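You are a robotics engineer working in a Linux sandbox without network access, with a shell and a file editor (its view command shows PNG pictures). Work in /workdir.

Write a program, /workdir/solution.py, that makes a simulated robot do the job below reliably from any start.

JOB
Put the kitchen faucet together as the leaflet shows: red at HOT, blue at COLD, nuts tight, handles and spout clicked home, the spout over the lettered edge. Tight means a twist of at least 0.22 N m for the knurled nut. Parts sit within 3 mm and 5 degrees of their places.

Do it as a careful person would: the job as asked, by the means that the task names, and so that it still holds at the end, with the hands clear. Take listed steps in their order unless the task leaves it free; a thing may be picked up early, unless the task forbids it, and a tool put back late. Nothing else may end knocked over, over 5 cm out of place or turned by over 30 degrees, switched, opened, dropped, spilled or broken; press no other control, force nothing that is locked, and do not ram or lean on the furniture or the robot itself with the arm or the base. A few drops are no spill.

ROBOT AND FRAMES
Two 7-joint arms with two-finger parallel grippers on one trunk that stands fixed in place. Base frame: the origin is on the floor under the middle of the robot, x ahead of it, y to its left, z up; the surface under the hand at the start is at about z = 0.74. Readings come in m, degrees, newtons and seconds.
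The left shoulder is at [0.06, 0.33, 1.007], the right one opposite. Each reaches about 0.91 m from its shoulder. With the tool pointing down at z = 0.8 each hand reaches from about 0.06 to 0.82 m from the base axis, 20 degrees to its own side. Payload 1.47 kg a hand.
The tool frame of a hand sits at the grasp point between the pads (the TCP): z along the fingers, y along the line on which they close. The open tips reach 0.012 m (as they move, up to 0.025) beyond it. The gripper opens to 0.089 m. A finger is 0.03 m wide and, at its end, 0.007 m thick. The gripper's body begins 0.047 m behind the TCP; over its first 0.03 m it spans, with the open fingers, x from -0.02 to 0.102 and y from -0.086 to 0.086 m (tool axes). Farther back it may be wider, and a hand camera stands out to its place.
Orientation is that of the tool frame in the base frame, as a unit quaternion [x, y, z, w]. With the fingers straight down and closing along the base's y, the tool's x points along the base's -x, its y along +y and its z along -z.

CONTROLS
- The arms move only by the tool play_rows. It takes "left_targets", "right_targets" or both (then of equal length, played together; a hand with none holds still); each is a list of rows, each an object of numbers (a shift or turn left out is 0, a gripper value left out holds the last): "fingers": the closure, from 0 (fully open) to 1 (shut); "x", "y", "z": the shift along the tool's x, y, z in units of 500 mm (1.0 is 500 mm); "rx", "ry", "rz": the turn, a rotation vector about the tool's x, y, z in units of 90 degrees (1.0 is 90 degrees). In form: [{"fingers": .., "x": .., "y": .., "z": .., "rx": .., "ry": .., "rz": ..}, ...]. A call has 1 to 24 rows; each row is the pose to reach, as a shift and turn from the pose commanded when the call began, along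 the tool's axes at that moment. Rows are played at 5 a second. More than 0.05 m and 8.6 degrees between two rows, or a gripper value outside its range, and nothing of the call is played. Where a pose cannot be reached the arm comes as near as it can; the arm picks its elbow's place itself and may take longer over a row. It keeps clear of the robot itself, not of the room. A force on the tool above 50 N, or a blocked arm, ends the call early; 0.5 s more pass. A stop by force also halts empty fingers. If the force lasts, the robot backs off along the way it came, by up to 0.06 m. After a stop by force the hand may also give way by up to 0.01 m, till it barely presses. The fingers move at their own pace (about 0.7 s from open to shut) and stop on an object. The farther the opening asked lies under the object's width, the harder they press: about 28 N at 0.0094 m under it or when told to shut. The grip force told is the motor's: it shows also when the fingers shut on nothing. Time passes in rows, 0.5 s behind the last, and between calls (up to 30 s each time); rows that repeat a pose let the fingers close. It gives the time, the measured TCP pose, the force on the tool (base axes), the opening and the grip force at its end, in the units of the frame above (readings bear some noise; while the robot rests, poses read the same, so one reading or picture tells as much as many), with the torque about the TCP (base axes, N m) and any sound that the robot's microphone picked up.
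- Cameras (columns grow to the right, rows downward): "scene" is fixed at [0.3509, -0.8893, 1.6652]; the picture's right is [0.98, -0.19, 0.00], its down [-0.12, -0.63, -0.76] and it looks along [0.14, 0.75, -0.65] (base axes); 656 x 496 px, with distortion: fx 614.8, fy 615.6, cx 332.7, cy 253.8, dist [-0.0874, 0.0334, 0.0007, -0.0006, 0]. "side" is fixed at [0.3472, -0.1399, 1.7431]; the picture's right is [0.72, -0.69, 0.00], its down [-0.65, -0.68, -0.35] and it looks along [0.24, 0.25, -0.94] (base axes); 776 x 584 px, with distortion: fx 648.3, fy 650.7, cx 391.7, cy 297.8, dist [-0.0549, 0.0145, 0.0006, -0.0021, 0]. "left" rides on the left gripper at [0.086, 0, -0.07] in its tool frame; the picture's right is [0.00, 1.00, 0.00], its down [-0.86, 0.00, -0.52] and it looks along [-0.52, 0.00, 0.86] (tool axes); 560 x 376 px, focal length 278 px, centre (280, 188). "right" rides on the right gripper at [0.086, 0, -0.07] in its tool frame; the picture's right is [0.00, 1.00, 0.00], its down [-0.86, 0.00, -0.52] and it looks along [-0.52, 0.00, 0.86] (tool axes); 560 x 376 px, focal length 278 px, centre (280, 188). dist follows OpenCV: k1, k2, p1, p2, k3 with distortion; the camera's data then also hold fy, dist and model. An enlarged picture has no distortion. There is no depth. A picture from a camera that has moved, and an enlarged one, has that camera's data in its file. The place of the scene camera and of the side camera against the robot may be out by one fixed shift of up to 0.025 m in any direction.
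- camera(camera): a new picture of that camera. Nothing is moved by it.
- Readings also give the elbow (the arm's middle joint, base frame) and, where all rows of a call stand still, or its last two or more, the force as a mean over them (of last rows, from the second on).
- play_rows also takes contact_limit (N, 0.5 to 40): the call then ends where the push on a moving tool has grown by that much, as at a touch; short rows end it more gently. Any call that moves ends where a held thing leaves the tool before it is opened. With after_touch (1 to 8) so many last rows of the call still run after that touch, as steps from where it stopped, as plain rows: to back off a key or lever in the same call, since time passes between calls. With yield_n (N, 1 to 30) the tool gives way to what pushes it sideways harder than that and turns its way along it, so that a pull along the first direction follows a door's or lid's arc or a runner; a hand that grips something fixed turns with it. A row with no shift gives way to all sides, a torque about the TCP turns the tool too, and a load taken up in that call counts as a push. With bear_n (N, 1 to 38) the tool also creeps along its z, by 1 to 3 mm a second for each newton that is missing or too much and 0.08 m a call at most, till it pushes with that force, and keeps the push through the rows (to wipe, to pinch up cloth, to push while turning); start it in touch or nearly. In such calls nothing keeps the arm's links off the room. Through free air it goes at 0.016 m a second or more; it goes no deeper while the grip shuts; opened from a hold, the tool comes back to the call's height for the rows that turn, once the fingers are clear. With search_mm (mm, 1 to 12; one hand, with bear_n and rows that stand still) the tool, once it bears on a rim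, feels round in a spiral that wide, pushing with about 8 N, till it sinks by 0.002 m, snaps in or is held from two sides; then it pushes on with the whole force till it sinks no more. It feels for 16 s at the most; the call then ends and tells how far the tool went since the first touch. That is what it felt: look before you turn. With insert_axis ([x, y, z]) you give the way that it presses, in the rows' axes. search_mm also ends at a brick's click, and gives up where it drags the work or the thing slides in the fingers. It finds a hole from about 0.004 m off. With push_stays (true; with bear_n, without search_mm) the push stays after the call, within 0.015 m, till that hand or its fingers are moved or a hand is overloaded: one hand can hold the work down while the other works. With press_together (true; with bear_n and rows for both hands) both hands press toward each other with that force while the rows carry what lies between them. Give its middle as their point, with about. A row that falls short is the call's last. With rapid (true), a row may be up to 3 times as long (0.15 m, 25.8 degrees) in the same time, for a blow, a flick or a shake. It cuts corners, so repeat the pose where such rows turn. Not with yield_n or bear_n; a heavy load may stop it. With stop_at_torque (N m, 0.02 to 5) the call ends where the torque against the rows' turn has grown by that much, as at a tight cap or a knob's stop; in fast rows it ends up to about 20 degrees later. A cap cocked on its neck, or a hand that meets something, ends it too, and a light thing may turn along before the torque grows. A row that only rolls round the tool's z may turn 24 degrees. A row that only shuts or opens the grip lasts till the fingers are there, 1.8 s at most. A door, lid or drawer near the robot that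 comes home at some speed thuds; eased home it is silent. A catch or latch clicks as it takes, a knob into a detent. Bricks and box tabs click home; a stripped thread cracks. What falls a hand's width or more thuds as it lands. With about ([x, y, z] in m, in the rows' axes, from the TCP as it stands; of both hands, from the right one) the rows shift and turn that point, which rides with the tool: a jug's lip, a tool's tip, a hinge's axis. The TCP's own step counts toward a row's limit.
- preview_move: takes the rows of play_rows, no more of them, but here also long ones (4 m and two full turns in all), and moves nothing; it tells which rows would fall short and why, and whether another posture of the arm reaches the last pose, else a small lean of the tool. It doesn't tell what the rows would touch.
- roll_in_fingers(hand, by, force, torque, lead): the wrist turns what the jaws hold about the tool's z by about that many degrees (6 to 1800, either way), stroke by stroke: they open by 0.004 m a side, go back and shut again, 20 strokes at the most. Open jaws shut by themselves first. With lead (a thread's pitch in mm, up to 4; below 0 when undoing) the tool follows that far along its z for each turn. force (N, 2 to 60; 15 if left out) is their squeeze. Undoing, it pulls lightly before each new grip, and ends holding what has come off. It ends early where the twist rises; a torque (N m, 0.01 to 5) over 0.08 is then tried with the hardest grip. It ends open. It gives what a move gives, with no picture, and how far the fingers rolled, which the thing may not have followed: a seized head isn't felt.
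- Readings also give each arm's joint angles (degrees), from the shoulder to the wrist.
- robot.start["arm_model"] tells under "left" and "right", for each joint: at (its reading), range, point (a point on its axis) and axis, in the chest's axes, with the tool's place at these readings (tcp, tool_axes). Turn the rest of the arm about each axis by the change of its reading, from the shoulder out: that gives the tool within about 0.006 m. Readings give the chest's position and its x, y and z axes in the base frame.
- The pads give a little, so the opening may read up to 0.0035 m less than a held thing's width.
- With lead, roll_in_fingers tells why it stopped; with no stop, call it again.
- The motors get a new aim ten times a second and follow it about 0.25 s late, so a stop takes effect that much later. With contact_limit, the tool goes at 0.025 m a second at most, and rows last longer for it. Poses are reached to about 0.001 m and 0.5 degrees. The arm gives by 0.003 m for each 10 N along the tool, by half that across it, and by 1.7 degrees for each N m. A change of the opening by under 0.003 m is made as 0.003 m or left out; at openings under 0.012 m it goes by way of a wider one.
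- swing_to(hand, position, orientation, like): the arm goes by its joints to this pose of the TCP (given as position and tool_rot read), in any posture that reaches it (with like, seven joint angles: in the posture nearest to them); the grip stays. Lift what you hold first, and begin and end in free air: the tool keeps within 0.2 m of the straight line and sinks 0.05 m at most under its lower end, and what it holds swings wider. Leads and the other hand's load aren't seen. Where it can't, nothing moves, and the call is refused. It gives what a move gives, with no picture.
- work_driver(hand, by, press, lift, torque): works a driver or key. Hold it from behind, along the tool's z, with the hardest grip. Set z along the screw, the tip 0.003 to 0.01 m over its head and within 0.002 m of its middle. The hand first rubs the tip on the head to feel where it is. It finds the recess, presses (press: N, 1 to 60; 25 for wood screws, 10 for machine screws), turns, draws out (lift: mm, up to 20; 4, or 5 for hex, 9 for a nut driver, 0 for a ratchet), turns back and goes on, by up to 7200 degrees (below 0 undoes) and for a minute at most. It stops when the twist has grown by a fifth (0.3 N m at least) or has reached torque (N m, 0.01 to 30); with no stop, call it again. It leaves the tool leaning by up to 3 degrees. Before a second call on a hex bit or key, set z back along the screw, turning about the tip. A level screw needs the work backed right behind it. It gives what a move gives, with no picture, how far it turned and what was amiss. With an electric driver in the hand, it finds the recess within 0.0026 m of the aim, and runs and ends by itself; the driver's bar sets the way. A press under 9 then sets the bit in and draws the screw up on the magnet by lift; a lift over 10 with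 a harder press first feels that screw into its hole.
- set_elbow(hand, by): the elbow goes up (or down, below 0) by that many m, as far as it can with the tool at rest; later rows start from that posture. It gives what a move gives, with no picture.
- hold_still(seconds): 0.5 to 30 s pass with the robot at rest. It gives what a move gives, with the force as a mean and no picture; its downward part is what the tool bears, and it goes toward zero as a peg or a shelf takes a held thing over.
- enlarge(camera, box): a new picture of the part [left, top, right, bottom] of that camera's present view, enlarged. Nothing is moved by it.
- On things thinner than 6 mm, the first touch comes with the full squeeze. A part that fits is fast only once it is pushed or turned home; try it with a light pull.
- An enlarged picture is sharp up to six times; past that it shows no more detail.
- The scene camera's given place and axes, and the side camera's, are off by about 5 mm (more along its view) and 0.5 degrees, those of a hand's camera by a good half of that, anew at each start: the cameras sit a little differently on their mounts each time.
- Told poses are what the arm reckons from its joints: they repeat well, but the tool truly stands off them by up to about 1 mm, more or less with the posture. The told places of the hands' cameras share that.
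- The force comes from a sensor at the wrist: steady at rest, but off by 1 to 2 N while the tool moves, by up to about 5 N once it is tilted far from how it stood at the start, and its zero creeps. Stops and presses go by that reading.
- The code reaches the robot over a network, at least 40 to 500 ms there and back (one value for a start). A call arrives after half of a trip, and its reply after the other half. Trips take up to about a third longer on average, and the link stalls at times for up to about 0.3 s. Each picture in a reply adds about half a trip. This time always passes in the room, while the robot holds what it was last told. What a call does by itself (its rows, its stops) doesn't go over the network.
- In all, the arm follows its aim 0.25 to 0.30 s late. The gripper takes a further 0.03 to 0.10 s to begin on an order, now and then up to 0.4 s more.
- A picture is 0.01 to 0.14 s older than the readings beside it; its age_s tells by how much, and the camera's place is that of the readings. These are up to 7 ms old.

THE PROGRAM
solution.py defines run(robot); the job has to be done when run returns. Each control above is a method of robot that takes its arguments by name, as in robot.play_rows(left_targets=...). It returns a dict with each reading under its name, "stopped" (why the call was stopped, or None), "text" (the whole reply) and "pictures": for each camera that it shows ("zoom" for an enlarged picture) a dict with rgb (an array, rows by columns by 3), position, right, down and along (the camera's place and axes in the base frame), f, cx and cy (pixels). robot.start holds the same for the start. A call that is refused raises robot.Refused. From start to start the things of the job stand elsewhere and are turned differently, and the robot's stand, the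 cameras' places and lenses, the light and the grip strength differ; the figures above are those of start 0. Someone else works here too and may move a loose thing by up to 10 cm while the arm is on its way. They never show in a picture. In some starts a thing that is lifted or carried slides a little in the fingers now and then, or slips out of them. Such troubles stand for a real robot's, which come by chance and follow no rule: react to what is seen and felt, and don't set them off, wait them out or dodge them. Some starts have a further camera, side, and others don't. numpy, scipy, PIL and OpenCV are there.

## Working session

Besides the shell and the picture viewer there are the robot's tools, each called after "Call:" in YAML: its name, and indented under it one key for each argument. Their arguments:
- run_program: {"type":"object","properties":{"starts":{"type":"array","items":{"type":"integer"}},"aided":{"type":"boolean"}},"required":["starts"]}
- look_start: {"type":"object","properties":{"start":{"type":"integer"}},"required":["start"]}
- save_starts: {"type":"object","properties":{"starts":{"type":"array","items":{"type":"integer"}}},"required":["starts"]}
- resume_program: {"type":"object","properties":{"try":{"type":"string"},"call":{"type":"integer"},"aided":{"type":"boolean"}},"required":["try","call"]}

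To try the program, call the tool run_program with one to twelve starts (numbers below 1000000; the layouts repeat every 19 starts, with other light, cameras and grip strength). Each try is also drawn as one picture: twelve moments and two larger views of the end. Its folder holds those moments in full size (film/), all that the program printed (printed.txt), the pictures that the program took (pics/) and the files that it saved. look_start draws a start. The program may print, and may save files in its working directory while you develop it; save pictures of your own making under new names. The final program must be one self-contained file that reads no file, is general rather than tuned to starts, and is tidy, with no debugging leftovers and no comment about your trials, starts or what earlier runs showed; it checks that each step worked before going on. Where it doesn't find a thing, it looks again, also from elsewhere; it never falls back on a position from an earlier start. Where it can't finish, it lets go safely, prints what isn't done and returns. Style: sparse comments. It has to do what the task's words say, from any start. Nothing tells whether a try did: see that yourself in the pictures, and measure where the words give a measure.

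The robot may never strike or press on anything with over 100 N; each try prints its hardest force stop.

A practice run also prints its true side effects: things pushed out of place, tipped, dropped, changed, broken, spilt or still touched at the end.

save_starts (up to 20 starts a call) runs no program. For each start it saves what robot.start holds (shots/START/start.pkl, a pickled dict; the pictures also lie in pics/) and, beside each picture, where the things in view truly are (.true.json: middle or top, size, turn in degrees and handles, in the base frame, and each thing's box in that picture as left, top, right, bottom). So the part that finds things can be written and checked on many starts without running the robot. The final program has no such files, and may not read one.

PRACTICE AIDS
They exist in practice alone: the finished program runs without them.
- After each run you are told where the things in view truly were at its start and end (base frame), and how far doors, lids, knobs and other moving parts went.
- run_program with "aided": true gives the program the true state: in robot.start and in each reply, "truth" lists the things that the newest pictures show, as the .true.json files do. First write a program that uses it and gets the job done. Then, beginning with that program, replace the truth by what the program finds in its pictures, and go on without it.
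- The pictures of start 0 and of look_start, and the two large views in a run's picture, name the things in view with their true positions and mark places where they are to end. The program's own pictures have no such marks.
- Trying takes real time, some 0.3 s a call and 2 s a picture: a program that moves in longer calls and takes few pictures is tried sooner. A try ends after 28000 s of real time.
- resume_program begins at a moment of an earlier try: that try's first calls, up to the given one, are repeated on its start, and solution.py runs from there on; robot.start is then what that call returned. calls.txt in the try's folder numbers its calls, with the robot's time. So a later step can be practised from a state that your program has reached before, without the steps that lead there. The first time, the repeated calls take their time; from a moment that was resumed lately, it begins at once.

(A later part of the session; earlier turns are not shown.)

```bash
cd /workdir && grep -v "register\|  push\|travel\|rolled" runs/025_start28/notes.txt | cut -c1-230
```

```text
   take spout right 0.031 [0. 0. 0.] 31.227 43.247 [ 0.7  -0.35  0.74]
  confirm#0 spout s=0.27 d=[-1.68 -0.33  0.  ] r=[-0.   -0.    0.27] yaw -98.8 tilt 72.0 | true-fit [ 1.91  0.53 -0.57] yaw 143.0 tilt 72
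   gripped 0.020 0.019 28.2 [ 0.  -1.6  0.3]
  hold plain#1 spout s=0.22 d=[-2.05  0.99 -1.5 ] r=[0. 0. 0.] yaw 29.8 tilt 0.2 | true-fit [ 1.12 -0.89  1.68] yaw -61.0 tilt 2
  hold free#2 spout s=0.38 d=[-1.01 -0.   -1.08] r=[ 1.58  1.36 -0.6 ] yaw 29.2 tilt 2.0 | true-fit [0.09 0.1  1.26] yaw -61.0 tilt 2
    [right play_rows t=147 p=[ 667.7 -347.6  959.8]] stopped in row 2 (right hand): touch | 
   lowered 24.488 [-0.25 -0.12  0.38]
   searched 24.288 [ 2.04  3.52 25.29] [-2.32 -0.58  8.61]
  hold plain#2 spout s=0.15 d=[-3.52 -5.14 -0.85] r=[0. 0. 0.] yaw 30.2 tilt 0.1 | true-fit [1.17 4.79 2.91] yaw -62.0 tilt 2
  hold free#3 spout s=0.41 d=[-2.94 -0.84  1.58] r=[-1.47  1.62 -2.22] yaw 27.9 tilt 2.2 | true-fit [0.59 0.5  0.48] yaw -62.0 tilt 2
   lowered -1.628 [-0.25  0.11  1.86]
  review#3 spout s=0.30 d=[-2.79 -1.86 -1.89] r=[ 1.15 -1.99  0.25] yaw 30.2 tilt 2.3 | true-fit [1.06 0.45 0.57] yaw -60.0 tilt 2
  confirm#4 deck plate s=0.50 d=[ 0.18 -1.17  0.  ] r=[0.   0.   0.38] yaw 2.2 tilt 0.0 | true-fit [0.44 2.14 0.  ] yaw -88.0 tilt 0
  confirm#5 deck plate s=0.53 d=[ 5.7  -5.87  0.  ] r=[0.   0.   0.17] yaw 2.4 tilt 0.0 | true-fit [0.14 2.01 0.  ] yaw -88.0 tilt 0
   TROUBLE the deck plate has shifted
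   take deck plate right 0.066 [0. 0. 0.] 0.000 0.000 [ 0.65 -0.12  0.79]
  confirm#6 deck plate s=0.50 d=[-0.54  2.41  0.  ] r=[ 0.    0.   -0.36] yaw 2.0 tilt 0.0 | true-fit [ 0.68 -0.4   0.  ] yaw -88.0 tilt 0
   gripped 0.054 0.054 28.3 [ 0.1  0.4 -0.1]
    [right play_rows t=253 p=[ 522.7 -100.1  805.2]] stopped in row 6 (right hand): the held thing left the tool | 
   TROUBLE the deck plate slipped out of the fingers
  search#7 deck plate s=0.00 d=[0. 0. 0.] r=[0. 0. 0.] yaw 2.2 tilt 0.2 | true-fit [  2.52   0.45 -40.16] yaw -87.0 tilt 0
  in place#8 deck plate s=0.36 d=[  2.1   -0.49 -40.87] r=[0.35 1.66 0.93] yaw 3.1 tilt 1.7 | true-fit [0.41 0.93 0.71] yaw -87.0 tilt 0
  found#8 deck plate s=0.00 d=[0. 0. 0.] r=[0. 0. 0.] yaw 3.1 tilt 1.7 | true-fit [0.41 0.93 0.71] yaw -87.0 tilt 0
   TROUBLE the deck plate cannot be gripped as it lies
  search#8 deck plate s=0.00 d=[0. 0. 0.] r=[0. 0. 0.] yaw 3.1 tilt 1.7 | true-fit [0.41 0.93 0.71] yaw -87.0 tilt 0
  in place#9 deck plate s=0.35 d=[-0.24  0.06  0.12] r=[-0.4   0.68 -0.05] yaw 3.0 tilt 2.3 | true-fit [0.65 0.87 0.59] yaw -87.0 tilt 0
  found#9 deck plate s=0.00 d=[0. 0. 0.] r=[0. 0. 0.] yaw 3.0 tilt 2.3 | true-fit [0.65 0.87 0.59] yaw -87.0 tilt 0
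   TROUBLE the deck plate cannot be gripped as it lies
  search#9 deck plate s=0.00 d=[0. 0. 0.] r=[0. 0. 0.] yaw 3.0 tilt 2.3 | true-fit [0.65 0.87 0.59] yaw -87.0 tilt 0
  in place#10 deck plate s=0.37 d=[ 0.59 -0.08  0.57] r=[ 0.05 -2.38  0.05] yaw 3.1 tilt 0.2 | true-fit [0.06 0.95 0.01] yaw -87.0 tilt 0
  found#10 deck plate s=0.00 d=[0. 0. 0.] r=[0. 0. 0.] yaw 3.1 tilt 0.2 | true-fit [0.06 0.95 0.01] yaw -87.0 tilt 0
  confirm#10 deck plate s=0.52 d=[ 0.13 -0.94  0.  ] r=[-0.   -0.    0.28] yaw 3.4 tilt 0.2 | true-fit [-0.06  1.89  0.01] yaw -87.0 tilt 0
  confirm#11 deck plate s=0.56 d=[ 6.42 -5.48  0.  ] r=[0.   0.   0.24] yaw 3.6 tilt 0.2 | true-fit [-0.09  2.37  0.01] yaw -87.0 tilt 0
   TROUBLE the deck plate has shifted
   take deck plate right 0.066 [0. 0. 0.] 0.176 0.000 [ 0.65 -0.12  0.79]
  confirm#12 deck plate s=0.58 d=[-0.37  2.4   0.  ] r=[-0.   -0.   -0.37] yaw 3.2 tilt 0.2 | true-fit [ 0.28 -0.03  0.01] yaw -87.0 tilt 0
   gripped 0.054 0.054 28.1 [-0.5  0.1  0.6]
  hold plain#13 deck plate s=0.33 d=[-0.35 -0.35 -0.12] r=[0. 0. 0.] yaw 0.1 tilt 0.3 | true-fit [0.44 0.75 0.13] yaw -90.0 tilt 0
  hold free#14 deck plate s=0.36 d=[-0.43 -0.59  0.01] r=[ 0.2  -0.04  0.41] yaw 0.5 tilt 0.4 | true-fit [0.51 0.98 0.01] yaw -90.0 tilt 0
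    [right play_rows t=540 p=[ 649.6 -120.9  814.7]] stopped in row 7 (right hand): touch | 
   lowered 0.196 [ 0.1  -0.18 -0.06]
  review#14 deck plate s=0.17 d=[0.33 0.06 0.44] r=[0.45 1.04 0.1 ] yaw 0.0 tilt 1.1 | true-fit [ 0.39  0.89 -0.44] yaw -90.0 tilt 0
   DONE deck plate 547.000
   take hot cartridge right 0.032 [0. 0. 0.] 8.000 8.000 [ 0.65 -0.02  0.8 ]
  confirm#15 hot cartridge s=0.51 d=[0.17 0.3  0.  ] r=[0. 0. 0.] yaw 20.8 tilt 0.0 | true-fit [0.76 0.99 0.  ] yaw -51.0 tilt 0
   gripped 0.010 0.010 28.1 [-0.3  0.   0.3]
  hold plain#16 hot cartridge s=0.47 d=[-0.09 -0.19  0.76] r=[0. 0. 0.] yaw 15.0 tilt 0.2 | true-fit [ 0.86  1.13 -0.45] yaw -57.0 tilt 0
  hold free#17 hot cartridge s=0.47 d=[-0.   -0.22  0.76] r=[0.08 0.64 0.18] yaw 15.2 tilt 0.8 | true-fit [ 0.78  1.16 -0.45] yaw -57.0 tilt 0
    [right play_rows t=597 p=[647.7 -19.5 883.9]] stopped in row 3 (right hand): touch | 
   lowered 1.054 [0.26 0.26 0.37]
  review#17 hot cartridge s=0.47 d=[-0.41  0.29  0.34] r=[-0.29 -0.07  0.04] yaw 14.8 tilt 0.3 | true-fit [ 0.94  0.05 -0.34] yaw -57.0 tilt 0
   DONE hot cartridge 630.500
   take cold cartridge right 0.032 [0. 0. 0.] 15.000 15.000 [ 0.65 -0.22  0.8 ]
  confirm#18 cold cartridge s=0.57 d=[0.04 0.55 0.  ] r=[0. 0. 0.] yaw -7.3 tilt 0.0 | true-fit [0.76 0.23 0.  ] yaw 28.0 tilt 0
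   gripped 0.010 0.010 27.5 [-0.2 -0.1  0.3]
  hold plain#19 cold cartridge s=0.44 d=[-0.06 -0.25  0.72] r=[0. 0. 0.] yaw 0.0 tilt 0.4 | true-fit [ 0.49  0.66 -0.6 ] yaw 36.0 tilt 0
  hold free#20 cold cartridge s=0.22 d=[ 0.26 -0.14  3.74] r=[-0.82 -1.14 -0.04] yaw -0.0 tilt 1.1 | true-fit [ 0.18  0.56 -3.62] yaw 36.0 tilt 0
    [right play_rows t=681 p=[ 646.3 -224.1  887.4]] stopped in row 3 (right hand): touch | 
   lowered 1.423 [0.3  0.02 0.46]
  review#20 cold cartridge s=0.46 d=[-0.12 -0.34  0.11] r=[-0.41  0.4   0.02] yaw -0.2 tilt 0.6 | true-fit [ 0.96  0.89 -0.11] yaw 36.0 tilt 0
   DONE cold cartridge 715.800
   take hot nut right 0.064 [0. 0. 0.] 0.000 0.000 [ 0.65 -0.02  0.82]
  confirm#21 hot nut s=0.41 d=[-0.26  0.46  0.  ] r=[0. 0. 0.] yaw 4.5 tilt 0.0 | true-fit [0.41 0.23 0.15] yaw -169.0 tilt 0
   gripped 0.042 0.042 28.4 [-0.2 -0.2  0.3]
  hold plain#22 hot nut s=0.37 d=[-0.11  0.56  0.2 ] r=[0. 0. 0.] yaw -0.1 tilt 0.3 | true-fit [ 0.17 -0.59 -0.34] yaw -174.0 tilt 0
  hold free#23 hot nut s=0.14 d=[ 0.24 -1.18 -3.97] r=[9.24 3.44 0.31] yaw 0.4 tilt 9.8 | true-fit [-0.19  1.15  3.82] yaw -174.0 tilt 0
    [right play_rows t=767 p=[650.  -18.4 852. ]] stopped in row 6 (right hand): touch | 
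   lowered -0.003 [-0.18  0.71  1.38]
  review#23 hot nut s=0.46 d=[-0.04  0.85  5.95] r=[-0.68 -0.24 -0.4 ] yaw -0.5 tilt 0.7 | true-fit [0.61 0.51 0.2 ] yaw -172.0 tilt 0
  review#24 hot nut s=0.47 d=[ 0.13  0.64 -0.2 ] r=[-0.51 -0.11 -0.69] yaw -0.8 tilt 0.5 | true-fit [0.43 0.71 0.35] yaw -175.0 tilt 0
   DONE hot nut 921.200
   take cold nut right 0.064 [0. 0. 0.] 0.000 0.000 [ 0.65 -0.22  0.82]
  confirm#25 cold nut s=0.42 d=[-0.04  0.77  0.  ] r=[0. 0. 0.] yaw -3.8 tilt 0.0 | true-fit [ 0.42 -0.08  0.15] yaw 38.0 tilt 0
   gripped 0.041 0.042 28.0 [-0.7 -0.1  0.6]
  hold plain#26 cold nut s=0.33 d=[-0.53 -0.29 -3.09] r=[0. 0. 0.] yaw -0.4 tilt 0.2 | true-fit [0.62 0.05 0.24] yaw 45.0 tilt 0
  hold free#27 cold nut s=0.37 d=[-0.59 -0.38 -3.07] r=[-0.58  0.56 -0.15] yaw -0.6 tilt 0.8 | true-fit [0.67 0.14 0.22] yaw 45.0 tilt 0
    [right play_rows t=974 p=[ 649.5 -222.9  854.7]] stopped in row 6 (right hand): touch | 
   lowered -0.068 [ 0.29 -0.08  1.08]
  review#27 cold nut s=0.50 d=[ 0.14 -0.3   5.76] r=[-0.85 -0.33 -0.83] yaw -1.3 tilt 0.9 | true-fit [0.73 0.86 0.39] yaw 45.0 tilt 0
  review#28 cold nut s=0.50 d=[ 0.25 -0.48 -0.36] r=[-0.5   0.02 -1.11] yaw -1.2 tilt 0.5 | true-fit [0.62 1.03 0.51] yaw 42.0 tilt 0
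   DONE cold nut 1128.900
   take hot handle right 0.066 [0. 0. 0.] 0.000 0.000 [ 0.65 -0.02  0.84]
  confirm#29 hot handle s=0.34 d=[-0.71  0.54  0.  ] r=[ 0.    0.   -0.29] yaw 37.5 tilt 0.0 | true-fit [ 1.72 -0.06  0.  ] yaw -52.0 tilt 0
   gripped 0.044 0.044 27.9 [ 0.  -0.5  0.7]
  hold plain#30 hot handle s=0.15 d=[-1.69  1.55  0.6 ] r=[0. 0. 0.] yaw -0.2 tilt 0.2 | true-fit [ 2.05 -0.97 -1.8 ] yaw -90.0 tilt 5
  hold free#31 hot handle s=0.23 d=[-0.58  0.48 -1.  ] r=[ 4.26  3.67 -0.06] yaw -0.1 tilt 5.5 | true-fit [ 0.94  0.1  -0.2 ] yaw -90.0 tilt 5
    [right play_rows t=1188 p=[648.  -17.5 879.8]] stopped in row 4 (right hand): touch | 
   lowered 0.343 [-0.05 -0.05  1.57]
    [right play_rows t=1200 p=[647.5 -16.7 873.9]]  | snap
  review#31 hot handle s=0.31 d=[-0.36  0.32 -0.  ] r=[-0.04  0.14 -0.25] yaw -0.3 tilt 0.2 | true-fit [0.92 0.03 0.  ] yaw -90.0 tilt 0
   DONE hot handle 1207.800
   take cold handle right 0.066 [0. 0. 0.] 0.000 0.000 [ 0.65 -0.22  0.84]
  confirm#32 cold handle s=0.40 d=[-0.23  0.67  0.  ] r=[0.   0.   0.33] yaw 3.9 tilt 0.0 | true-fit [ 0.45 -0.48  0.  ] yaw 4.0 tilt 0
   gripped 0.044 0.044 27.7 [-0.5 -0.7  0.8]
  hold plain#33 cold handle s=0.25 d=[-0.3  -0.66  0.05] r=[0. 0. 0.] yaw 0.1 tilt 0.5 | true-fit [ 0.7   0.13 -0.06] yaw 0.0 tilt 0
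  hold free#34 cold handle s=0.26 d=[-0.14 -0.72  0.03] r=[-0.21 -0.63  0.56] yaw 0.6 tilt 0.5 | true-fit [ 0.54  0.19 -0.03] yaw 0.0 tilt 0
    [right play_rows t=1258 p=[ 649.1 -221.6  892.9]] stopped in row 2 (right hand): touch | 
   lowered 14.357 [-0.67 -0.27 -0.28]
   searched -0.143 [-0.97 -0.14  0.86] [1.54 0.47 7.42]
    [right play_rows t=1282 p=[ 648.3 -221.7  877.3]]  | snap
  review#34 cold handle s=0.26 d=[-0.21 -0.38 -0.19] r=[-0.34 -0.17 -0.61] yaw -0.7 tilt 0.4 | true-fit [1.08 0.93 0.19] yaw -1.0 tilt 0
   DONE cold handle 1290.300
   take collar right 0.063 [0. 0. 0.] 0.000 0.000 [ 0.65 -0.12  0.81]
  confirm#35 collar s=0.46 d=[0.   0.32 0.  ] r=[0. 0. 0.] yaw 9.2 tilt 0.0 | true-fit [ 0.95 -0.    0.25] yaw -95.0 tilt 0
   gripped 0.040 0.041 27.9 [0.  0.  0.3]
  hold plain#36 collar s=0.42 d=[ 0.05 -0.07  0.37] r=[0. 0. 0.] yaw 14.9 tilt 0.2 | true-fit [ 0.14  0.51 -0.23] yaw -90.0 tilt 0
  hold free#37 collar s=0.42 d=[ 0.14 -0.2   0.34] r=[-0.57 -0.36 -0.1 ] yaw 14.8 tilt 0.8 | true-fit [ 0.05  0.63 -0.19] yaw -90.0 tilt 0
    [right play_rows t=1345 p=[ 650.2 -120.4  835.1]] stopped in row 5 (right hand): touch | 
   lowered 0.473 [-0.03 -0.51  1.04]
  review#37 collar s=0.19 d=[ 2.33 -1.53 -5.93] r=[10.17 11.46  0.47] yaw 16.3 tilt 15.3 | true-fit [-1.61  2.49  6.18] yaw -90.0 tilt 0
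   take collar right 0.053 [0. 0. 0.] 0.926 15.000 [ 0.65 -0.12  0.81]
  confirm#38 collar s=0.13 d=[-6.63  1.54  0.  ] r=[ 0.   0.  73.8] yaw 90.1 tilt 15.3 | true-fit [5.02 0.95 6.18] yaw -90.0 tilt 0
   TROUBLE the collar has shifted
   take collar right 0.053 [0. 0. 0.] 0.926 15.000 [ 0.65 -0.12  0.81]
  confirm#39 collar s=0.21 d=[0.71 1.72 0.  ] r=[ -0.    -0.   -57.68] yaw 32.4 tilt 15.3 | true-fit [ 4.3  -0.77  6.18] yaw -90.0 tilt 0
   TROUBLE the collar has shifted
   take collar right 0.053 [0. 0. 0.] 0.926 15.000 [ 0.65 -0.12  0.81]
  confirm#40 collar s=0.20 d=[ 0.   -3.01  0.  ] r=[ 0.    0.   59.62] yaw 92.0 tilt 15.3 | true-fit [4.3  2.24 6.18] yaw -90.0 tilt 0
   TROUBLE the collar has shifted
   take collar right 0.053 [0. 0. 0.] 0.926 15.000 [ 0.65 -0.12  0.81]
  confirm#41 collar s=0.23 d=[-0.31  2.93  0.  ] r=[ -0.    -0.   -59.06] yaw 33.0 tilt 15.3 | true-fit [ 4.61 -0.69  6.18] yaw -90.0 tilt 0
   TROUBLE the collar has shifted
   take collar right 0.053 [0. 0. 0.] 0.926 15.000 [ 0.65 -0.12  0.81]
  confirm#42 collar s=0.23 d=[ 0.55 -3.03  0.  ] r=[ 0.    0.   63.77] yaw 96.7 tilt 15.3 | true-fit [4.06 2.34 6.18] yaw -90.0 tilt 0
   TROUBLE the collar has shifted
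   take collar right 0.053 [0. 0. 0.] 0.926 15.000 [ 0.65 -0.12  0.81]
  confirm#43 collar s=0.26 d=[-0.72  2.59  0.  ] r=[ -0.    -0.   -59.04] yaw 37.7 tilt 15.3 | true-fit [ 4.77 -0.25  6.18] yaw -90.0 tilt 0
   TROUBLE the collar has shifted
   take collar right 0.053 [0. 0. 0.] 0.926 15.000 [ 0.65 -0.12  0.81]
  confirm#44 collar s=0.21 d=[ 1.11 -2.75  0.  ] r=[ 0.    0.   63.31] yaw 101.0 tilt 15.3 | true-fit [3.67 2.5  6.18] yaw -90.0 tilt 0
   TROUBLE the collar has shifted
   take collar right 0.053 [0. 0. 0.] 0.926 15.000 [ 0.65 -0.12  0.81]
  confirm#45 collar s=0.20 d=[-1.21  2.66  0.  ] r=[ -0.    -0.   -62.85] yaw 38.2 tilt 15.3 | true-fit [ 4.87 -0.16  6.18] yaw -90.0 tilt 0
   TROUBLE the collar has shifted
   take collar right 0.053 [0. 0. 0.] 0.926 15.000 [ 0.65 -0.12  0.81]
  confirm#46 collar s=0.19 d=[ 1.1  -2.82  0.  ] r=[ 0.    0.   67.47] yaw 105.6 tilt 15.3 | true-fit [3.77 2.67 6.18] yaw -90.0 tilt 0
   TROUBLE the collar has shifted
   take collar right 0.053 [0. 0. 0.] 0.926 15.000 [ 0.65 -0.12  0.81]
  confirm#47 collar s=0.25 d=[-0.05 -2.02  0.  ] r=[-0.    0.    3.17] yaw 108.8 tilt 15.3 | true-fit [3.82 4.69 6.18] yaw -90.0 tilt 0
   gripped 0.040 0.041 27.6 [-0.8 -0.1  0.7]
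  hold plain#48 collar s=0.04 d=[2.14 0.86 3.22] r=[0. 0. 0.] yaw 105.0 tilt 0.3 | true-fit [0.82 2.5  3.61] yaw -91.0 tilt 16
  hold free#49 collar s=0.36 d=[2.12 4.02 6.4 ] r=[ 15.58 -11.16   0.08] yaw 106.6 tilt 19.3 | true-fit [ 0.83 -0.66  0.43] yaw -91.0 tilt 16
    [right play_rows t=1530 p=[ 645.8 -124.1  835.7]] stopped in row 5 (right hand): touch | 
   lowered 0.026 [0.54 0.34 0.66]
  review#49 collar s=0.10 d=[-0.45 -3.72 -4.62] r=[ 9.92 -4.39  0.55] yaw 105.9 tilt 10.8 | true-fit [1.17 3.67 4.87] yaw -89.0 tilt 0
   TROUBLE the collar is not where it was put
  search#50 collar s=0.00 d=[0. 0. 0.] r=[0. 0. 0.] yaw 104.8 tilt 0.0 | true-fit [ 0.71 -0.05  0.25] yaw -89.0 tilt 0
  overlook#50 collar s=0.00 d=[0. 0. 0.] r=[0. 0. 0.] yaw 104.8 tilt 0.0 | true-fit [ 0.71 -0.05  0.25] yaw -89.0 tilt 0
  found#51 collar s=0.00 d=[0. 0. 0.] r=[0. 0. 0.] yaw 149.4 tilt 0.3 | true-fit [0.78 0.65 0.3 ] yaw -89.0 tilt 0
   DONE collar 1659.800
   take spout right 0.040 [0. 0. 0.] 30.668 30.000 [ 0.65 -0.12  0.8 ]
  confirm#51 spout s=0.20 d=[ 1.9  -3.01  0.  ] r=[-0.    0.    4.14] yaw 34.3 tilt 2.3 | true-fit [ 0.16 -0.54 -0.43] yaw -56.0 tilt 3
   gripped 0.018 0.018 27.8 [-0.7  2.2  1.7]
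  hold plain#52 spout s=0.28 d=[ 0.07 -0.59  0.25] r=[0. 0. 0.] yaw -0.3 tilt 0.3 | true-fit [0.46 0.02 0.18] yaw -91.0 tilt 1
  hold free#53 spout s=0.38 d=[  6.25 -13.11  -3.67] r=[2.05 1.12 5.48] yaw 5.2 tilt 2.6 | true-fit [-5.72 12.54  4.11] yaw -91.0 tilt 1
    [right play_rows t=1771 p=[ 642.7 -103.8  898.2]] stopped in row 2 (right hand): touch | 
   lowered 22.771 [ 0.24  0.19 -0.05]
    [right play_rows t=1787 p=[ 646.9 -109.5  871.5]] stopped in row 3 (right hand): it sank and bears again, or is held from two sides | 
   searched -4.329 [ 3.8  -5.41 -3.33] [-0.39 -0.48  2.48]
  square#53 spout s=0.11 d=[-3.47  9.21  4.17] r=[ 1.62  0.36 -5.69] yaw -5.6 tilt 0.0 | true-fit [-1.    3.55 -0.32] yaw -96.0 tilt 2
    [right play_rows t=1829 p=[ 647.5 -111.   869.2]]  | snap
  review#53 spout s=0.26 d=[ 0.48  4.61 -0.3 ] r=[-0.26 -0.69 -5.87] yaw -6.0 tilt 0.7 | true-fit [0.73 0.27 0.98] yaw -96.0 tilt 0
   take spout right 0.040 [0. 0. 0.] 0.734 0.000 [ 0.65 -0.12  0.8 ]
  confirm#54 spout s=0.26 d=[-0.17  1.05  0.  ] r=[ 0.   -0.   -0.78] yaw -6.7 tilt 0.7 | true-fit [ 0.9  -0.78  0.98] yaw -96.0 tilt 0
    [right play_rows t=1879 p=[ 649.4 -119.6  940.4]] stopped in row 7 (right hand): touch | 
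   TROUBLE the spout could not be reached
  search#55 spout s=0.00 d=[0. 0. 0.] r=[0. 0. 0.] yaw -6.7 tilt 0.7 | true-fit [ 0.9  -0.78  0.98] yaw -96.0 tilt 0
  in place#56 spout s=0.28 d=[ 0.18 -1.06 -0.45] r=[0.33 0.89 1.01] yaw -5.7 tilt 0.2 | true-fit [0.72 0.27 1.43] yaw -96.0 tilt 0
  found#56 spout s=0.00 d=[0. 0. 0.] r=[0. 0. 0.] yaw -5.7 tilt 0.2 | true-fit [0.72 0.27 1.43] yaw -96.0 tilt 0
   take spout right 0.040 [0. 0. 0.] 0.222 0.000 [ 0.65 -0.12  0.8 ]
  confirm#56 spout s=0.15 d=[-16.43   1.59   0.  ] r=[-0.  0.  5.] yaw -0.7 tilt 0.2 | true-fit [17.15 -1.32  1.43] yaw -96.0 tilt 0
   TROUBLE the spout has shifted
   take spout right 0.040 [0. 0. 0.] 0.222 0.000 [ 0.65 -0.12  0.8 ]
  confirm#57 spout s=0.14 d=[ 9.15 -0.94  0.  ] r=[ 0.   -0.   -6.31] yaw -7.0 tilt 0.2 | true-fit [ 8.   -0.38  1.43] yaw -96.0 tilt 0
   TROUBLE the spout has shifted
   take spout right 0.040 [0. 0. 0.] 0.222 0.000 [ 0.65 -0.12  0.8 ]
  confirm#58 spout s=0.18 d=[-6.22  0.75  0.  ] r=[-0.   -0.    6.53] yaw -0.5 tilt 0.2 | true-fit [14.22 -1.12  1.43] yaw -96.0 tilt 0
   TROUBLE the spout has shifted
   take spout right 0.040 [0. 0. 0.] 0.222 0.000 [ 0.65 -0.12  0.8 ]
  confirm#59 spout s=0.12 d=[3.06 1.49 0.  ] r=[ 0.   -0.    2.81] yaw 2.3 tilt 0.2 | true-fit [11.16 -2.61  1.43] yaw -96.0 tilt 0
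    [right play_rows t=1976 p=[ 639.7 -110.9  947.8]] stopped in row 6 (right hand): touch | 
   TROUBLE the spout could not be reached
  search#60 spout s=0.00 d=[0. 0. 0.] r=[0. 0. 0.] yaw 2.3 tilt 0.2 | true-fit [11.16 -2.61  1.43] yaw -96.0 tilt 0
  in place#61 spout s=0.27 d=[10.38 -2.91 -0.05] r=[-0.11 -0.47 -8.08] yaw -5.8 tilt 0.3 | true-fit [0.78 0.3  1.48] yaw -96.0 tilt 0
  found#61 spout s=0.00 d=[0. 0. 0.] r=[0. 0. 0.] yaw -5.8 tilt 0.3 | true-fit [0.78 0.3  1.48] yaw -96.0 tilt 0
   take spout right 0.041 [0. 0. 0.] 0.267 0.000 [ 0.65 -0.12  0.8 ]
  confirm#61 spout s=0.30 d=[-1.01  1.49  0.  ] r=[ 0.   -0.   -1.35] yaw -7.1 tilt 0.3 | true-fit [ 1.79 -1.19  1.48] yaw -96.0 tilt 0
   gripped 0.018 0.019 28.4 [-0.2  0.6  1.1]
    [right play_rows t=2056 p=[ 645.3 -120.1  958.2]] stopped in row 3 (right hand): touch | 
   TROUBLE the spout is caught on something
  search#62 spout s=0.00 d=[0. 0. 0.] r=[0. 0. 0.] yaw -7.1 tilt 0.1 | true-fit [ 1.86 -1.21  3.02] yaw -96.0 tilt 0
  in place#63 spout s=0.29 d=[ 1.32 -1.29  1.71] r=[ 0.05 -0.03  1.24] yaw -5.9 tilt 0.1 | true-fit [0.54 0.08 1.31] yaw -96.0 tilt 0
  found#63 spout s=0.00 d=[0. 0. 0.] r=[0. 0. 0.] yaw -5.9 tilt 0.1 | true-fit [0.54 0.08 1.31] yaw -96.0 tilt 0
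   take spout right 0.041 [0. 0. 0.] 0.091 0.000 [ 0.65 -0.12  0.8 ]
  confirm#63 spout s=0.12 d=[-11.39   0.83   0.  ] r=[-0.    0.    1.02] yaw -4.9 tilt 0.1 | true-fit [11.93 -0.74  1.31] yaw -96.0 tilt 0
   TROUBLE the spout has shifted
   take spout right 0.041 [0. 0. 0.] 0.091 0.000 [ 0.65 -0.12  0.8 ]
  confirm#64 spout s=0.09 d=[-0.56  0.3   0.  ] r=[0.   0.   1.03] yaw -3.8 tilt 0.1 | true-fit [12.5  -1.05  1.31] yaw -96.0 tilt 0
   gripped 0.018 0.019 28.0 [-2.6 -3.3  2.2]
    [right play_rows t=2147 p=[ 634.9 -118.   962.8]] stopped in row 2 (right hand): touch | pop
   TROUBLE the spout is caught on something
  search#65 spout s=0.00 d=[0. 0. 0.] r=[0. 0. 0.] yaw -3.7 tilt 0.3 | true-fit [ 8.93 -1.84 -0.54] yaw -94.0 tilt 3
  in place#66 spout s=0.25 d=[ 8.45 -2.77  0.16] r=[-0.97 -1.93 -0.17] yaw -3.9 tilt 2.2 | true-fit [ 0.48  0.93 -0.7 ] yaw -94.0 tilt 3
  found#66 spout s=0.00 d=[0. 0. 0.] r=[0. 0. 0.] yaw -3.9 tilt 2.2 | true-fit [ 0.48  0.93 -0.7 ] yaw -94.0 tilt 3
   take spout right 0.040 [0. 0. 0.] 29.520 30.000 [ 0.65 -0.12  0.8 ]
  confirm#66 spout s=0.13 d=[1.16 7.17 0.  ] r=[ 0.    0.   -8.48] yaw -12.4 tilt 2.2 | true-fit [-0.68 -6.24 -0.7 ] yaw -94.0 tilt 3
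   TROUBLE the spout has shifted
   take spout right 0.040 [0. 0. 0.] 6.200 8.000 [ 0.65 -0.12  0.8 ]
  confirm#67 spout s=0.18 d=[1.88 0.36 0.  ] r=[-0.    0.   -3.35] yaw -15.7 tilt 2.2 | true-fit [-2.57 -6.6  -0.7 ] yaw -94.0 tilt 3
   gripped 0.018 0.018 27.5 [-0.2  0.1  1.2]
  hold plain#68 spout s=0.18 d=[-1.84  2.61 -0.17] r=[0. 0. 0.] yaw -0.3 tilt 0.1 | true-fit [ 0.41 -7.77 -0.29] yaw -80.0 tilt 1
  hold free#69 spout s=0.29 d=[-1.85 -5.45 -1.  ] r=[-0.36 -0.78 10.62] yaw 10.3 tilt 0.9 | true-fit [0.42 0.29 0.54] yaw -80.0 tilt 1
    [right play_rows t=2288 p=[ 657.7 -132.   922.7]] stopped in row 4 (right hand): touch | 
   lowered 0.782 [-0.51  0.   -0.08]
  square#69 spout s=0.21 d=[-0.44 -0.58 -0.75] r=[-0.02  0.04  0.12] yaw -0.3 tilt 0.0 | true-fit [1.21 0.74 0.68] yaw -90.0 tilt 0
    [right play_rows t=2322 p=[ 657.2 -131.8  921.1]]  | snap
  review#69 spout s=0.26 d=[ 0.02 -0.05 -0.24] r=[-0.44 -0.45  0.03] yaw -0.1 tilt 0.6 | true-fit [0.19 0.94 0.92] yaw -90.0 tilt 0
   DONE spout 2346.600
```

```bash
cd /workdir && grep -v "register\|  push\|travel\|rolled" runs/025_start25/notes.txt | cut -c1-230; free -m; nproc; du -sh runs; df -h /workdir
```

```text
   take spout right 0.040 [-0.   -0.01  0.  ] 37.000 45.000 [ 0.7  -0.3   0.74]
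  confirm#0 spout s=0.24 d=[ 0.53 -0.9   0.  ] r=[ 0.    0.   -0.33] yaw -171.3 tilt 80.1 | true-fit [0.11 0.78 0.68] yaw 48.0 tilt 80
   gripped 0.018 0.018 28.3 [-1.1 -0.4  0.1]
  hold plain#1 spout s=0.28 d=[ 0.63 -0.73 -1.18] r=[0. 0. 0.] yaw -0.2 tilt 0.1 | true-fit [-0.34  0.46  0.75] yaw -89.0 tilt 0
  hold free#2 spout s=0.31 d=[ 0.25 -0.54 -1.58] r=[-0.58 -0.4   0.49] yaw 0.3 tilt 0.8 | true-fit [0.03 0.27 1.14] yaw -89.0 tilt 0
   lowered -1.339 [ 0.6  -0.11  1.08]
  review#2 spout s=0.15 d=[-3.33  1.22 -1.89] r=[-0.03 -2.3  -1.41] yaw -1.5 tilt 2.3 | true-fit [ 1.14 -1.22  1.57] yaw -90.0 tilt 1
  confirm#3 deck plate s=0.51 d=[ 0.3  -2.25  0.  ] r=[ 0.    0.   -0.29] yaw 7.0 tilt 0.0 | true-fit [0.26 3.24 0.  ] yaw -83.0 tilt 0
  confirm#4 deck plate s=0.51 d=[ 6.61 -4.39  0.  ] r=[0.   0.   0.36] yaw 7.3 tilt 0.0 | true-fit [0.04 2.63 0.  ] yaw -83.0 tilt 0
   TROUBLE the deck plate has shifted
  confirm#5 deck plate s=0.49 d=[-0.13 -0.24  0.  ] r=[ 0.    0.   -0.15] yaw 7.2 tilt 0.0 | true-fit [0.17 2.87 0.  ] yaw -83.0 tilt 0
  confirm#6 deck plate s=0.51 d=[ 7.09 -4.66  0.  ] r=[0.   0.   0.24] yaw 7.4 tilt 0.0 | true-fit [-0.52  2.54  0.  ] yaw -82.0 tilt 0
   TROUBLE the deck plate has shifted
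   take deck plate right 0.066 [0. 0. 0.] 0.000 0.000 [ 0.65 -0.07  0.79]
  confirm#7 deck plate s=0.42 d=[-0.01  2.58  0.  ] r=[0.   0.   0.13] yaw 7.6 tilt 0.0 | true-fit [-0.52 -0.05  0.  ] yaw -82.0 tilt 0
   gripped 0.054 0.054 27.6 [-0.8  0.1  0.6]
  hold plain#8 deck plate s=0.35 d=[-0.76 -0.58 -0.17] r=[0. 0. 0.] yaw 0.3 tilt 0.0 | true-fit [-0.22  0.37  0.47] yaw -90.0 tilt 0
  hold free#9 deck plate s=0.36 d=[-0.7  -0.61 -0.21] r=[-0.13 -0.08  0.01] yaw 0.3 tilt 0.2 | true-fit [-0.27  0.4   0.51] yaw -90.0 tilt 0
    [right play_rows t=271 p=[649.4 -61.3 815. ]] stopped in row 7 (right hand): touch | 
   lowered 0.032 [ 0.13 -0.22  0.21]
  review#9 deck plate s=0.21 d=[-0.19 -0.6  -0.22] r=[ 0.09  0.65 -0.13] yaw -0.2 tilt 0.7 | true-fit [0.61 1.51 0.22] yaw -90.0 tilt 0
   DONE deck plate 277.900
   take hot cartridge left 0.032 [0. 0. 0.] 0.000 0.000 [0.65 0.03 0.8 ]
  confirm#10 hot cartridge s=0.52 d=[ 0.23 -0.    0.  ] r=[0. 0. 0.] yaw -14.9 tilt 0.0 | true-fit [-0.01  1.02  0.  ] yaw -150.0 tilt 0
   gripped 0.010 0.010 27.9 [ 0.2  0.2 -0.3]
  hold plain#11 hot cartridge s=0.40 d=[-0.02  0.4   0.31] r=[0. 0. 0.] yaw -14.9 tilt 0.0 | true-fit [-0.1   0.92 -0.51] yaw -150.0 tilt 0
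  hold free#12 hot cartridge s=0.40 d=[-0.06  0.49  0.33] r=[-0.47 -0.06  0.34] yaw -14.6 tilt 0.5 | true-fit [-0.05  0.83 -0.53] yaw -150.0 tilt 0
   lowered 0.613 [-0.97  0.98  3.43]
  review#12 hot cartridge s=0.49 d=[ 0.03  0.46 -0.11] r=[-0.42 -0.08  0.63] yaw -14.3 tilt 0.4 | true-fit [0.27 0.86 0.11] yaw -150.0 tilt 0
   DONE hot cartridge 349.300
   take cold cartridge left 0.022 [0. 0. 0.] 15.000 15.000 [ 0.65 -0.17  0.8 ]
  confirm#13 cold cartridge s=0.48 d=[0.52 0.08 0.  ] r=[0. 0. 0.] yaw 8.8 tilt 0.0 | true-fit [0.19 1.08 0.  ] yaw 89.0 tilt 0
   gripped 0.010 0.010 28.3 [0.4 0.3 0.1]
  hold plain#14 cold cartridge s=0.38 d=[-0.31 -0.21  0.62] r=[0. 0. 0.] yaw 14.9 tilt 0.0 | true-fit [ 0.18  1.02 -0.82] yaw 95.0 tilt 0
  hold free#15 cold cartridge s=0.37 d=[-0.28 -0.21  0.67] r=[-0.01  0.21  0.3 ] yaw 15.2 tilt 0.2 | true-fit [ 0.16  1.02 -0.87] yaw 95.0 tilt 0
    [left play_rows t=412 p=[ 637.8 -168.7  885. ]] stopped in row 4 (left hand): touch | 
   lowered 1.320 [ 0.21 -0.47  0.76]
  review#15 cold cartridge s=0.36 d=[-0.41 -0.48  0.12] r=[-0.31 -0.03  0.47] yaw 15.5 tilt 0.3 | true-fit [ 0.89  0.99 -0.12] yaw 94.0 tilt 0
   DONE cold cartridge 446.500
   take hot nut left 0.064 [0. 0. 0.] 0.000 0.000 [0.65 0.03 0.82]
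  confirm#16 hot nut s=0.33 d=[0.1  0.38 0.  ] r=[0. 0. 0.] yaw 13.5 tilt 0.0 | true-fit [ 0.43 -0.05  0.15] yaw 100.0 tilt 0
   gripped 0.042 0.042 27.3 [0.6 0.4 0.2]
  hold plain#17 hot nut s=0.36 d=[ 0.19  0.07 -0.58] r=[0. 0. 0.] yaw 14.9 tilt 0.1 | true-fit [-0.09  0.4   0.73] yaw 101.0 tilt 0
  hold free#18 hot nut s=0.37 d=[ 0.26 -0.02 -0.63] r=[-0.6  -0.83 -1.02] yaw 13.8 tilt 1.1 | true-fit [-0.16  0.49  0.78] yaw 101.0 tilt 0
    [left play_rows t=503 p=[649.8  30.7 851.4]] stopped in row 6 (left hand): touch | 
   lowered -0.830 [-0.03  0.34  0.69]
  review#18 hot nut s=0.43 d=[0.05 0.48 5.47] r=[ 0.28  0.14 -1.11] yaw 13.8 tilt 0.3 | true-fit [0.28 0.84 0.68] yaw 101.0 tilt 0
  review#19 hot nut s=0.42 d=[ 0.04  0.43 -0.25] r=[ 0.13  0.66 -0.68] yaw -0.7 tilt 0.7 | true-fit [0.3  0.89 0.4 ] yaw 100.0 tilt 0
   DONE hot nut 654.800
   take cold nut right 0.064 [0. 0. 0.] 0.000 0.000 [ 0.65 -0.17  0.82]
  confirm#20 cold nut s=0.46 d=[0.07 1.23 0.  ] r=[0. 0. 0.] yaw -4.2 tilt 0.0 | true-fit [-0.36 -0.62  0.15] yaw -154.0 tilt 0
   gripped 0.040 0.042 27.9 [0.6 1.4 0. ]
  hold plain#21 cold nut s=0.32 d=[ 0.45 -0.93 -0.01] r=[0. 0. 0.] yaw 0.2 tilt 0.3 | true-fit [1.04 0.93 0.06] yaw -150.0 tilt 0
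  hold free#22 cold nut s=0.36 d=[ 0.52 -1.06 -0.06] r=[-0.52 -0.52 -0.31] yaw -0.1 tilt 0.5 | true-fit [0.97 1.07 0.11] yaw -150.0 tilt 0
    [right play_rows t=712 p=[ 649.7 -172.2  851.4]] stopped in row 6 (right hand): touch | 
   lowered -0.258 [-0.12 -0.07  1.27]
  review#22 cold nut s=0.46 d=[ 0.14 -0.69  5.69] r=[-0.76 -0.45 -0.59] yaw -0.4 tilt 0.9 | true-fit [0.36 1.2  0.46] yaw -150.0 tilt 0
  review#23 cold nut s=0.46 d=[ 0.17 -0.81 -0.47] r=[-0.68 -0.12 -0.97] yaw -1.0 tilt 0.7 | true-fit [0.33 1.33 0.62] yaw -153.0 tilt 0
   DONE cold nut 861.500
   take hot handle right 0.066 [0. 0. 0.] 0.000 0.000 [0.65 0.03 0.84]
  confirm#24 hot handle s=0.32 d=[-0.17  0.73  0.  ] r=[ 0.    0.   -0.04] yaw 6.8 tilt 0.0 | true-fit [ 0.43 -0.01  0.  ] yaw -173.0 tilt 0
   gripped 0.044 0.044 27.6 [-1.   0.3  2.5]
  hold plain#25 hot handle s=0.22 d=[ 0.3  -1.07 -0.39] r=[0. 0. 0.] yaw -0.0 tilt 0.3 | true-fit [0.24 0.11 0.29] yaw 180.0 tilt 0
  hold free#26 hot handle s=0.22 d=[ 0.27 -0.87 -0.32] r=[0.43 0.29 0.34] yaw 0.3 tilt 0.3 | true-fit [ 0.27 -0.09  0.22] yaw 180.0 tilt 0
    [right play_rows t=913 p=[650.1  30.9 875.2]] stopped in row 5 (right hand): touch | 
   lowered -0.193 [ 0.19 -0.04  1.59]
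    [right play_rows t=925 p=[650.7  30.6 872.8]]  | snap
  review#26 hot handle s=0.26 d=[-0.01 -0.09 -0.39] r=[0.16 0.41 0.43] yaw 0.4 tilt 0.4 | true-fit [0.35 1.4  0.39] yaw 180.0 tilt 0
   DONE hot handle 932.900
   take cold handle right 0.066 [0. 0. 0.] 0.000 0.000 [ 0.65 -0.17  0.84]
  confirm#27 cold handle s=0.36 d=[-0.12  0.8   0.  ] r=[ 0.    0.   -0.09] yaw 15.8 tilt 0.0 | true-fit [ 0.24 -0.56  0.  ] yaw -74.0 tilt 0
   gripped 0.044 0.044 27.9 [-0.1  0.6  0.4]
  hold plain#28 cold handle s=0.20 d=[ 0.74 -0.58 -0.2 ] r=[0. 0. 0.] yaw -0.1 tilt 0.1 | true-fit [0.25 1.14 0.5 ] yaw -90.0 tilt 0
  hold free#29 cold handle s=0.08 d=[-4.82  8.11  0.69] r=[21.87 -3.66  3.06] yaw 2.3 tilt 22.2 | true-fit [ 5.8  -7.55 -0.39] yaw -90.0 tilt 0
    [right play_rows t=986 p=[ 648.8 -171.3  878. ]] stopped in row 5 (right hand): touch | 
   lowered -0.093 [-0.03  0.22  0.59]
    [right play_rows t=995 p=[ 648.6 -171.2  876.3]]  | snap
  review#29 cold handle s=0.26 d=[-0.1  -0.13 -0.28] r=[ 0.21  0.28 -0.18] yaw -0.2 tilt 0.3 | true-fit [0.6  0.65 0.28] yaw -90.0 tilt 0
   DONE cold handle 1002.700
   take collar right 0.063 [0. 0. 0.] 0.000 0.000 [ 0.65 -0.07  0.81]
  confirm#30 collar s=0.47 d=[0.38 0.68 0.  ] r=[0. 0. 0.] yaw -8.4 tilt 0.0 | true-fit [-0.26 -0.09  0.25] yaw 165.0 tilt 0
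   gripped 0.041 0.041 28.3 [-0.2  1.1  0. ]
  hold plain#31 collar s=0.37 d=[-0.81 -0.31  0.09] r=[0. 0. 0.] yaw -14.6 tilt 0.3 | true-fit [0.04 1.24 0.16] yaw 159.0 tilt 0
  hold free#32 collar s=0.38 d=[-0.86 -0.44  0.08] r=[-0.92 -0.01 -0.46] yaw -15.0 tilt 1.2 | true-fit [0.09 1.37 0.16] yaw 159.0 tilt 0
   lowered -0.008 [-0.14 -0.63  2.85]
  review#32 collar s=0.12 d=[ 0.82 -3.64 -6.23] r=[12.18  1.1   0.18] yaw -13.8 tilt 12.2 | true-fit [-0.4   5.56  6.48] yaw 159.0 tilt 0
   take collar right 0.053 [0. 0. 0.] 4.297 8.000 [ 0.65 -0.07  0.81]
  confirm#33 collar s=0.11 d=[2.26 3.25 0.  ] r=[-0.   -0.    2.68] yaw -11.2 tilt 12.2 | true-fit [-2.66  2.32  6.48] yaw 159.0 tilt 0
   gripped 0.041 0.041 28.1 [-4.9 -0.4  2. ]
  hold plain#34 collar s=0.09 d=[-3.58 11.4  11.1 ] r=[0. 0. 0.] yaw -14.8 tilt 0.2 | true-fit [ 1.77 -8.79 -6.03] yaw 153.0 tilt 12
  hold free#35 collar s=0.41 d=[-1.91  1.72  5.67] r=[-13.03  -0.77  -0.21] yaw -14.6 tilt 13.3 | true-fit [ 0.1   0.89 -0.6 ] yaw 153.0 tilt 12
    [right play_rows t=1117 p=[649.7 -72.6 833.3]] stopped in row 5 (right hand): touch | 
   lowered 0.149 [-0.12 -0.11  0.44]
  review#35 collar s=0.18 d=[-0.16  0.03 -0.97] r=[ 7.71  3.67 -0.11] yaw -14.7 tilt 8.5 | true-fit [0.58 1.89 1.22] yaw 153.0 tilt 0
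   take collar right 0.053 [0. 0. 0.] 0.855 8.000 [ 0.65 -0.07  0.81]
  confirm#36 collar s=0.20 d=[-1.33  3.56  0.  ] r=[-0.   -0.   13.34] yaw -1.3 tilt 8.5 | true-fit [ 1.91 -1.67  1.22] yaw 153.0 tilt 0
   TROUBLE the collar has shifted
   take collar right 0.053 [0. 0. 0.] 0.855 8.000 [ 0.65 -0.07  0.81]
  confirm#37 collar s=0.20 d=[ 2.38 -2.93  0.  ] r=[-0.    0.   -4.46] yaw -5.8 tilt 8.5 | true-fit [-0.47  1.26  1.22] yaw 153.0 tilt 0
   gripped 0.041 0.041 27.6 [0.  1.4 0.4]
  hold plain#38 collar s=0.15 d=[-2.27  1.92  1.88] r=[0. 0. 0.] yaw -0.1 tilt 0.2 | true-fit [ 1.71 -1.06 -1.29] yaw 159.0 tilt 9
  hold free#39 collar s=0.38 d=[-1.43  0.52  1.26] r=[-7.23 -5.94 -0.12] yaw 0.1 tilt 9.6 | true-fit [ 0.87  0.35 -0.67] yaw 159.0 tilt 9
    [right play_rows t=1188 p=[651.3 -72.1 833.8]] stopped in row 5 (right hand): touch | 
   lowered 0.293 [0.32 0.41 1.18]
  review#39 collar s=0.20 d=[ 0.07 -0.01  0.17] r=[ 7.47  2.66 -0.08] yaw 0.1 tilt 7.9 | true-fit [0.35 0.93 0.08] yaw 158.0 tilt 0
   take collar right 0.053 [0. 0. 0.] 0.646 8.000 [ 0.65 -0.07  0.81]
  confirm#40 collar s=0.18 d=[-1.01  2.88  0.  ] r=[-1.17  2.15  0.34] yaw 0.4 tilt 7.9 | true-fit [ 1.36 -1.95  0.08] yaw 158.0 tilt 0
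   gripped 0.040 0.041 27.6 [-0.4  1.3  0.1]
  hold plain#41 collar s=0.17 d=[ 0.01 -2.24  1.08] r=[0. 0. 0.] yaw 0.4 tilt 0.3 | true-fit [ 0.42 -0.39  0.07] yaw 157.0 tilt 7
  hold free#42 collar s=0.43 d=[ 0.55 -3.18  1.01] r=[-7.79 -2.51 -0.32] yaw 0.2 tilt 7.9 | true-fit [-0.12  0.56  0.13] yaw 157.0 tilt 7
    [right play_rows t=1248 p=[649.6 -68.3 833.5]] stopped in row 5 (right hand): touch | 
   lowered -0.169 [0.34 0.17 1.06]
  review#42 collar s=0.21 d=[-0.74  0.46  0.04] r=[8.17 7.91 0.05] yaw 1.4 tilt 11.4 | true-fit [1.16 0.45 0.21] yaw 157.0 tilt 0
   take collar right 0.053 [0. 0. 0.] 3.379 8.000 [ 0.65 -0.07  0.81]
  confirm#43 collar s=0.21 d=[-2.15  1.47  0.  ] r=[ 0.    0.   28.15] yaw 29.5 tilt 11.4 | true-fit [ 3.31 -1.02  0.21] yaw 157.0 tilt 0
   TROUBLE the collar has shifted
   take collar right 0.053 [0. 0. 0.] 3.379 8.000 [ 0.65 -0.07  0.81]
  confirm#44 collar s=0.20 d=[ 3.47 -1.53  0.  ] r=[-0.    0.   -5.61] yaw 23.9 tilt 11.4 | true-fit [-0.16  0.52  0.21] yaw 157.0 tilt 0
   gripped 0.041 0.041 28.2 [-0.3  1.3 -0.3]
  hold plain#45 collar s=0.14 d=[-2.55  0.24  0.86] r=[0. 0. 0.] yaw 29.8 tilt 0.2 | true-fit [ 2.18 -0.85 -1.37] yaw 164.0 tilt 11
  hold free#46 collar s=0.41 d=[-0.54 -0.95 -0.03] r=[ -3.84 -11.29  -0.05] yaw 30.4 tilt 11.9 | true-fit [ 0.16  0.35 -0.48] yaw 164.0 tilt 11
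    [right play_rows t=1317 p=[651.8 -70.2 835. ]] stopped in row 5 (right hand): touch | 
   lowered 0.161 [-0.25 -0.17  0.63]
  review#46 collar s=0.24 d=[0.01 0.41 0.31] r=[2.35 3.69 0.68] yaw 30.5 tilt 4.4 | true-fit [ 0.41  0.51 -0.06] yaw 163.0 tilt 0
   DONE collar 1324.200
   take spout right 0.040 [0. 0. 0.] 30.080 30.000 [ 0.65 -0.07  0.8 ]
  confirm#47 spout s=0.20 d=[-0.02 -1.36  0.  ] r=[0.   0.   1.58] yaw 0.1 tilt 2.3 | true-fit [1.16 0.14 1.57] yaw -90.0 tilt 1
   gripped 0.018 0.018 27.2 [ 3.7  0.5 -0.7]
  hold plain#48 spout s=0.28 d=[0.71 0.46 0.06] r=[0. 0. 0.] yaw 0.0 tilt 0.2 | true-fit [ 0.1   1.23 -0.04] yaw -90.0 tilt 0
  hold free#49 spout s=0.35 d=[ 0.61  0.86 -0.2 ] r=[-0.38 -0.12 -0.35] yaw -0.3 tilt 0.4 | true-fit [0.21 0.84 0.22] yaw -90.0 tilt 0
    [right play_rows t=1412 p=[650.1 -79.7 871.9]] stopped in row 5 (right hand): touch | 
   lowered 0.435 [ 0.34 -0.15  0.16]
  square#49 spout s=0.26 d=[-0.51 -0.38 -0.52] r=[-0.19 -0.07  0.4 ] yaw 0.6 tilt 0.0 | true-fit [0.92 0.38 0.68] yaw -89.0 tilt 0
    [right play_rows t=1433 p=[650.  -79.9 870.6]]  | snap
  review#49 spout s=0.25 d=[ 0.09 -0.41 -0.75] r=[-0.02 -0.18  0.8 ] yaw 0.8 tilt 0.2 | true-fit [-0.17  0.28  1.43] yaw -89.0 tilt 0
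   DONE spout 1453.200
               total        used        free      shared  buff/cache   available
Mem:            3984         356        3353          13         501        3628
Swap:              0           0           0
2
2.5G	runs
Filesystem      Size  Used Avail Use% Mounted on
/dev/vda        252G  4.0G   78G   5% /
```

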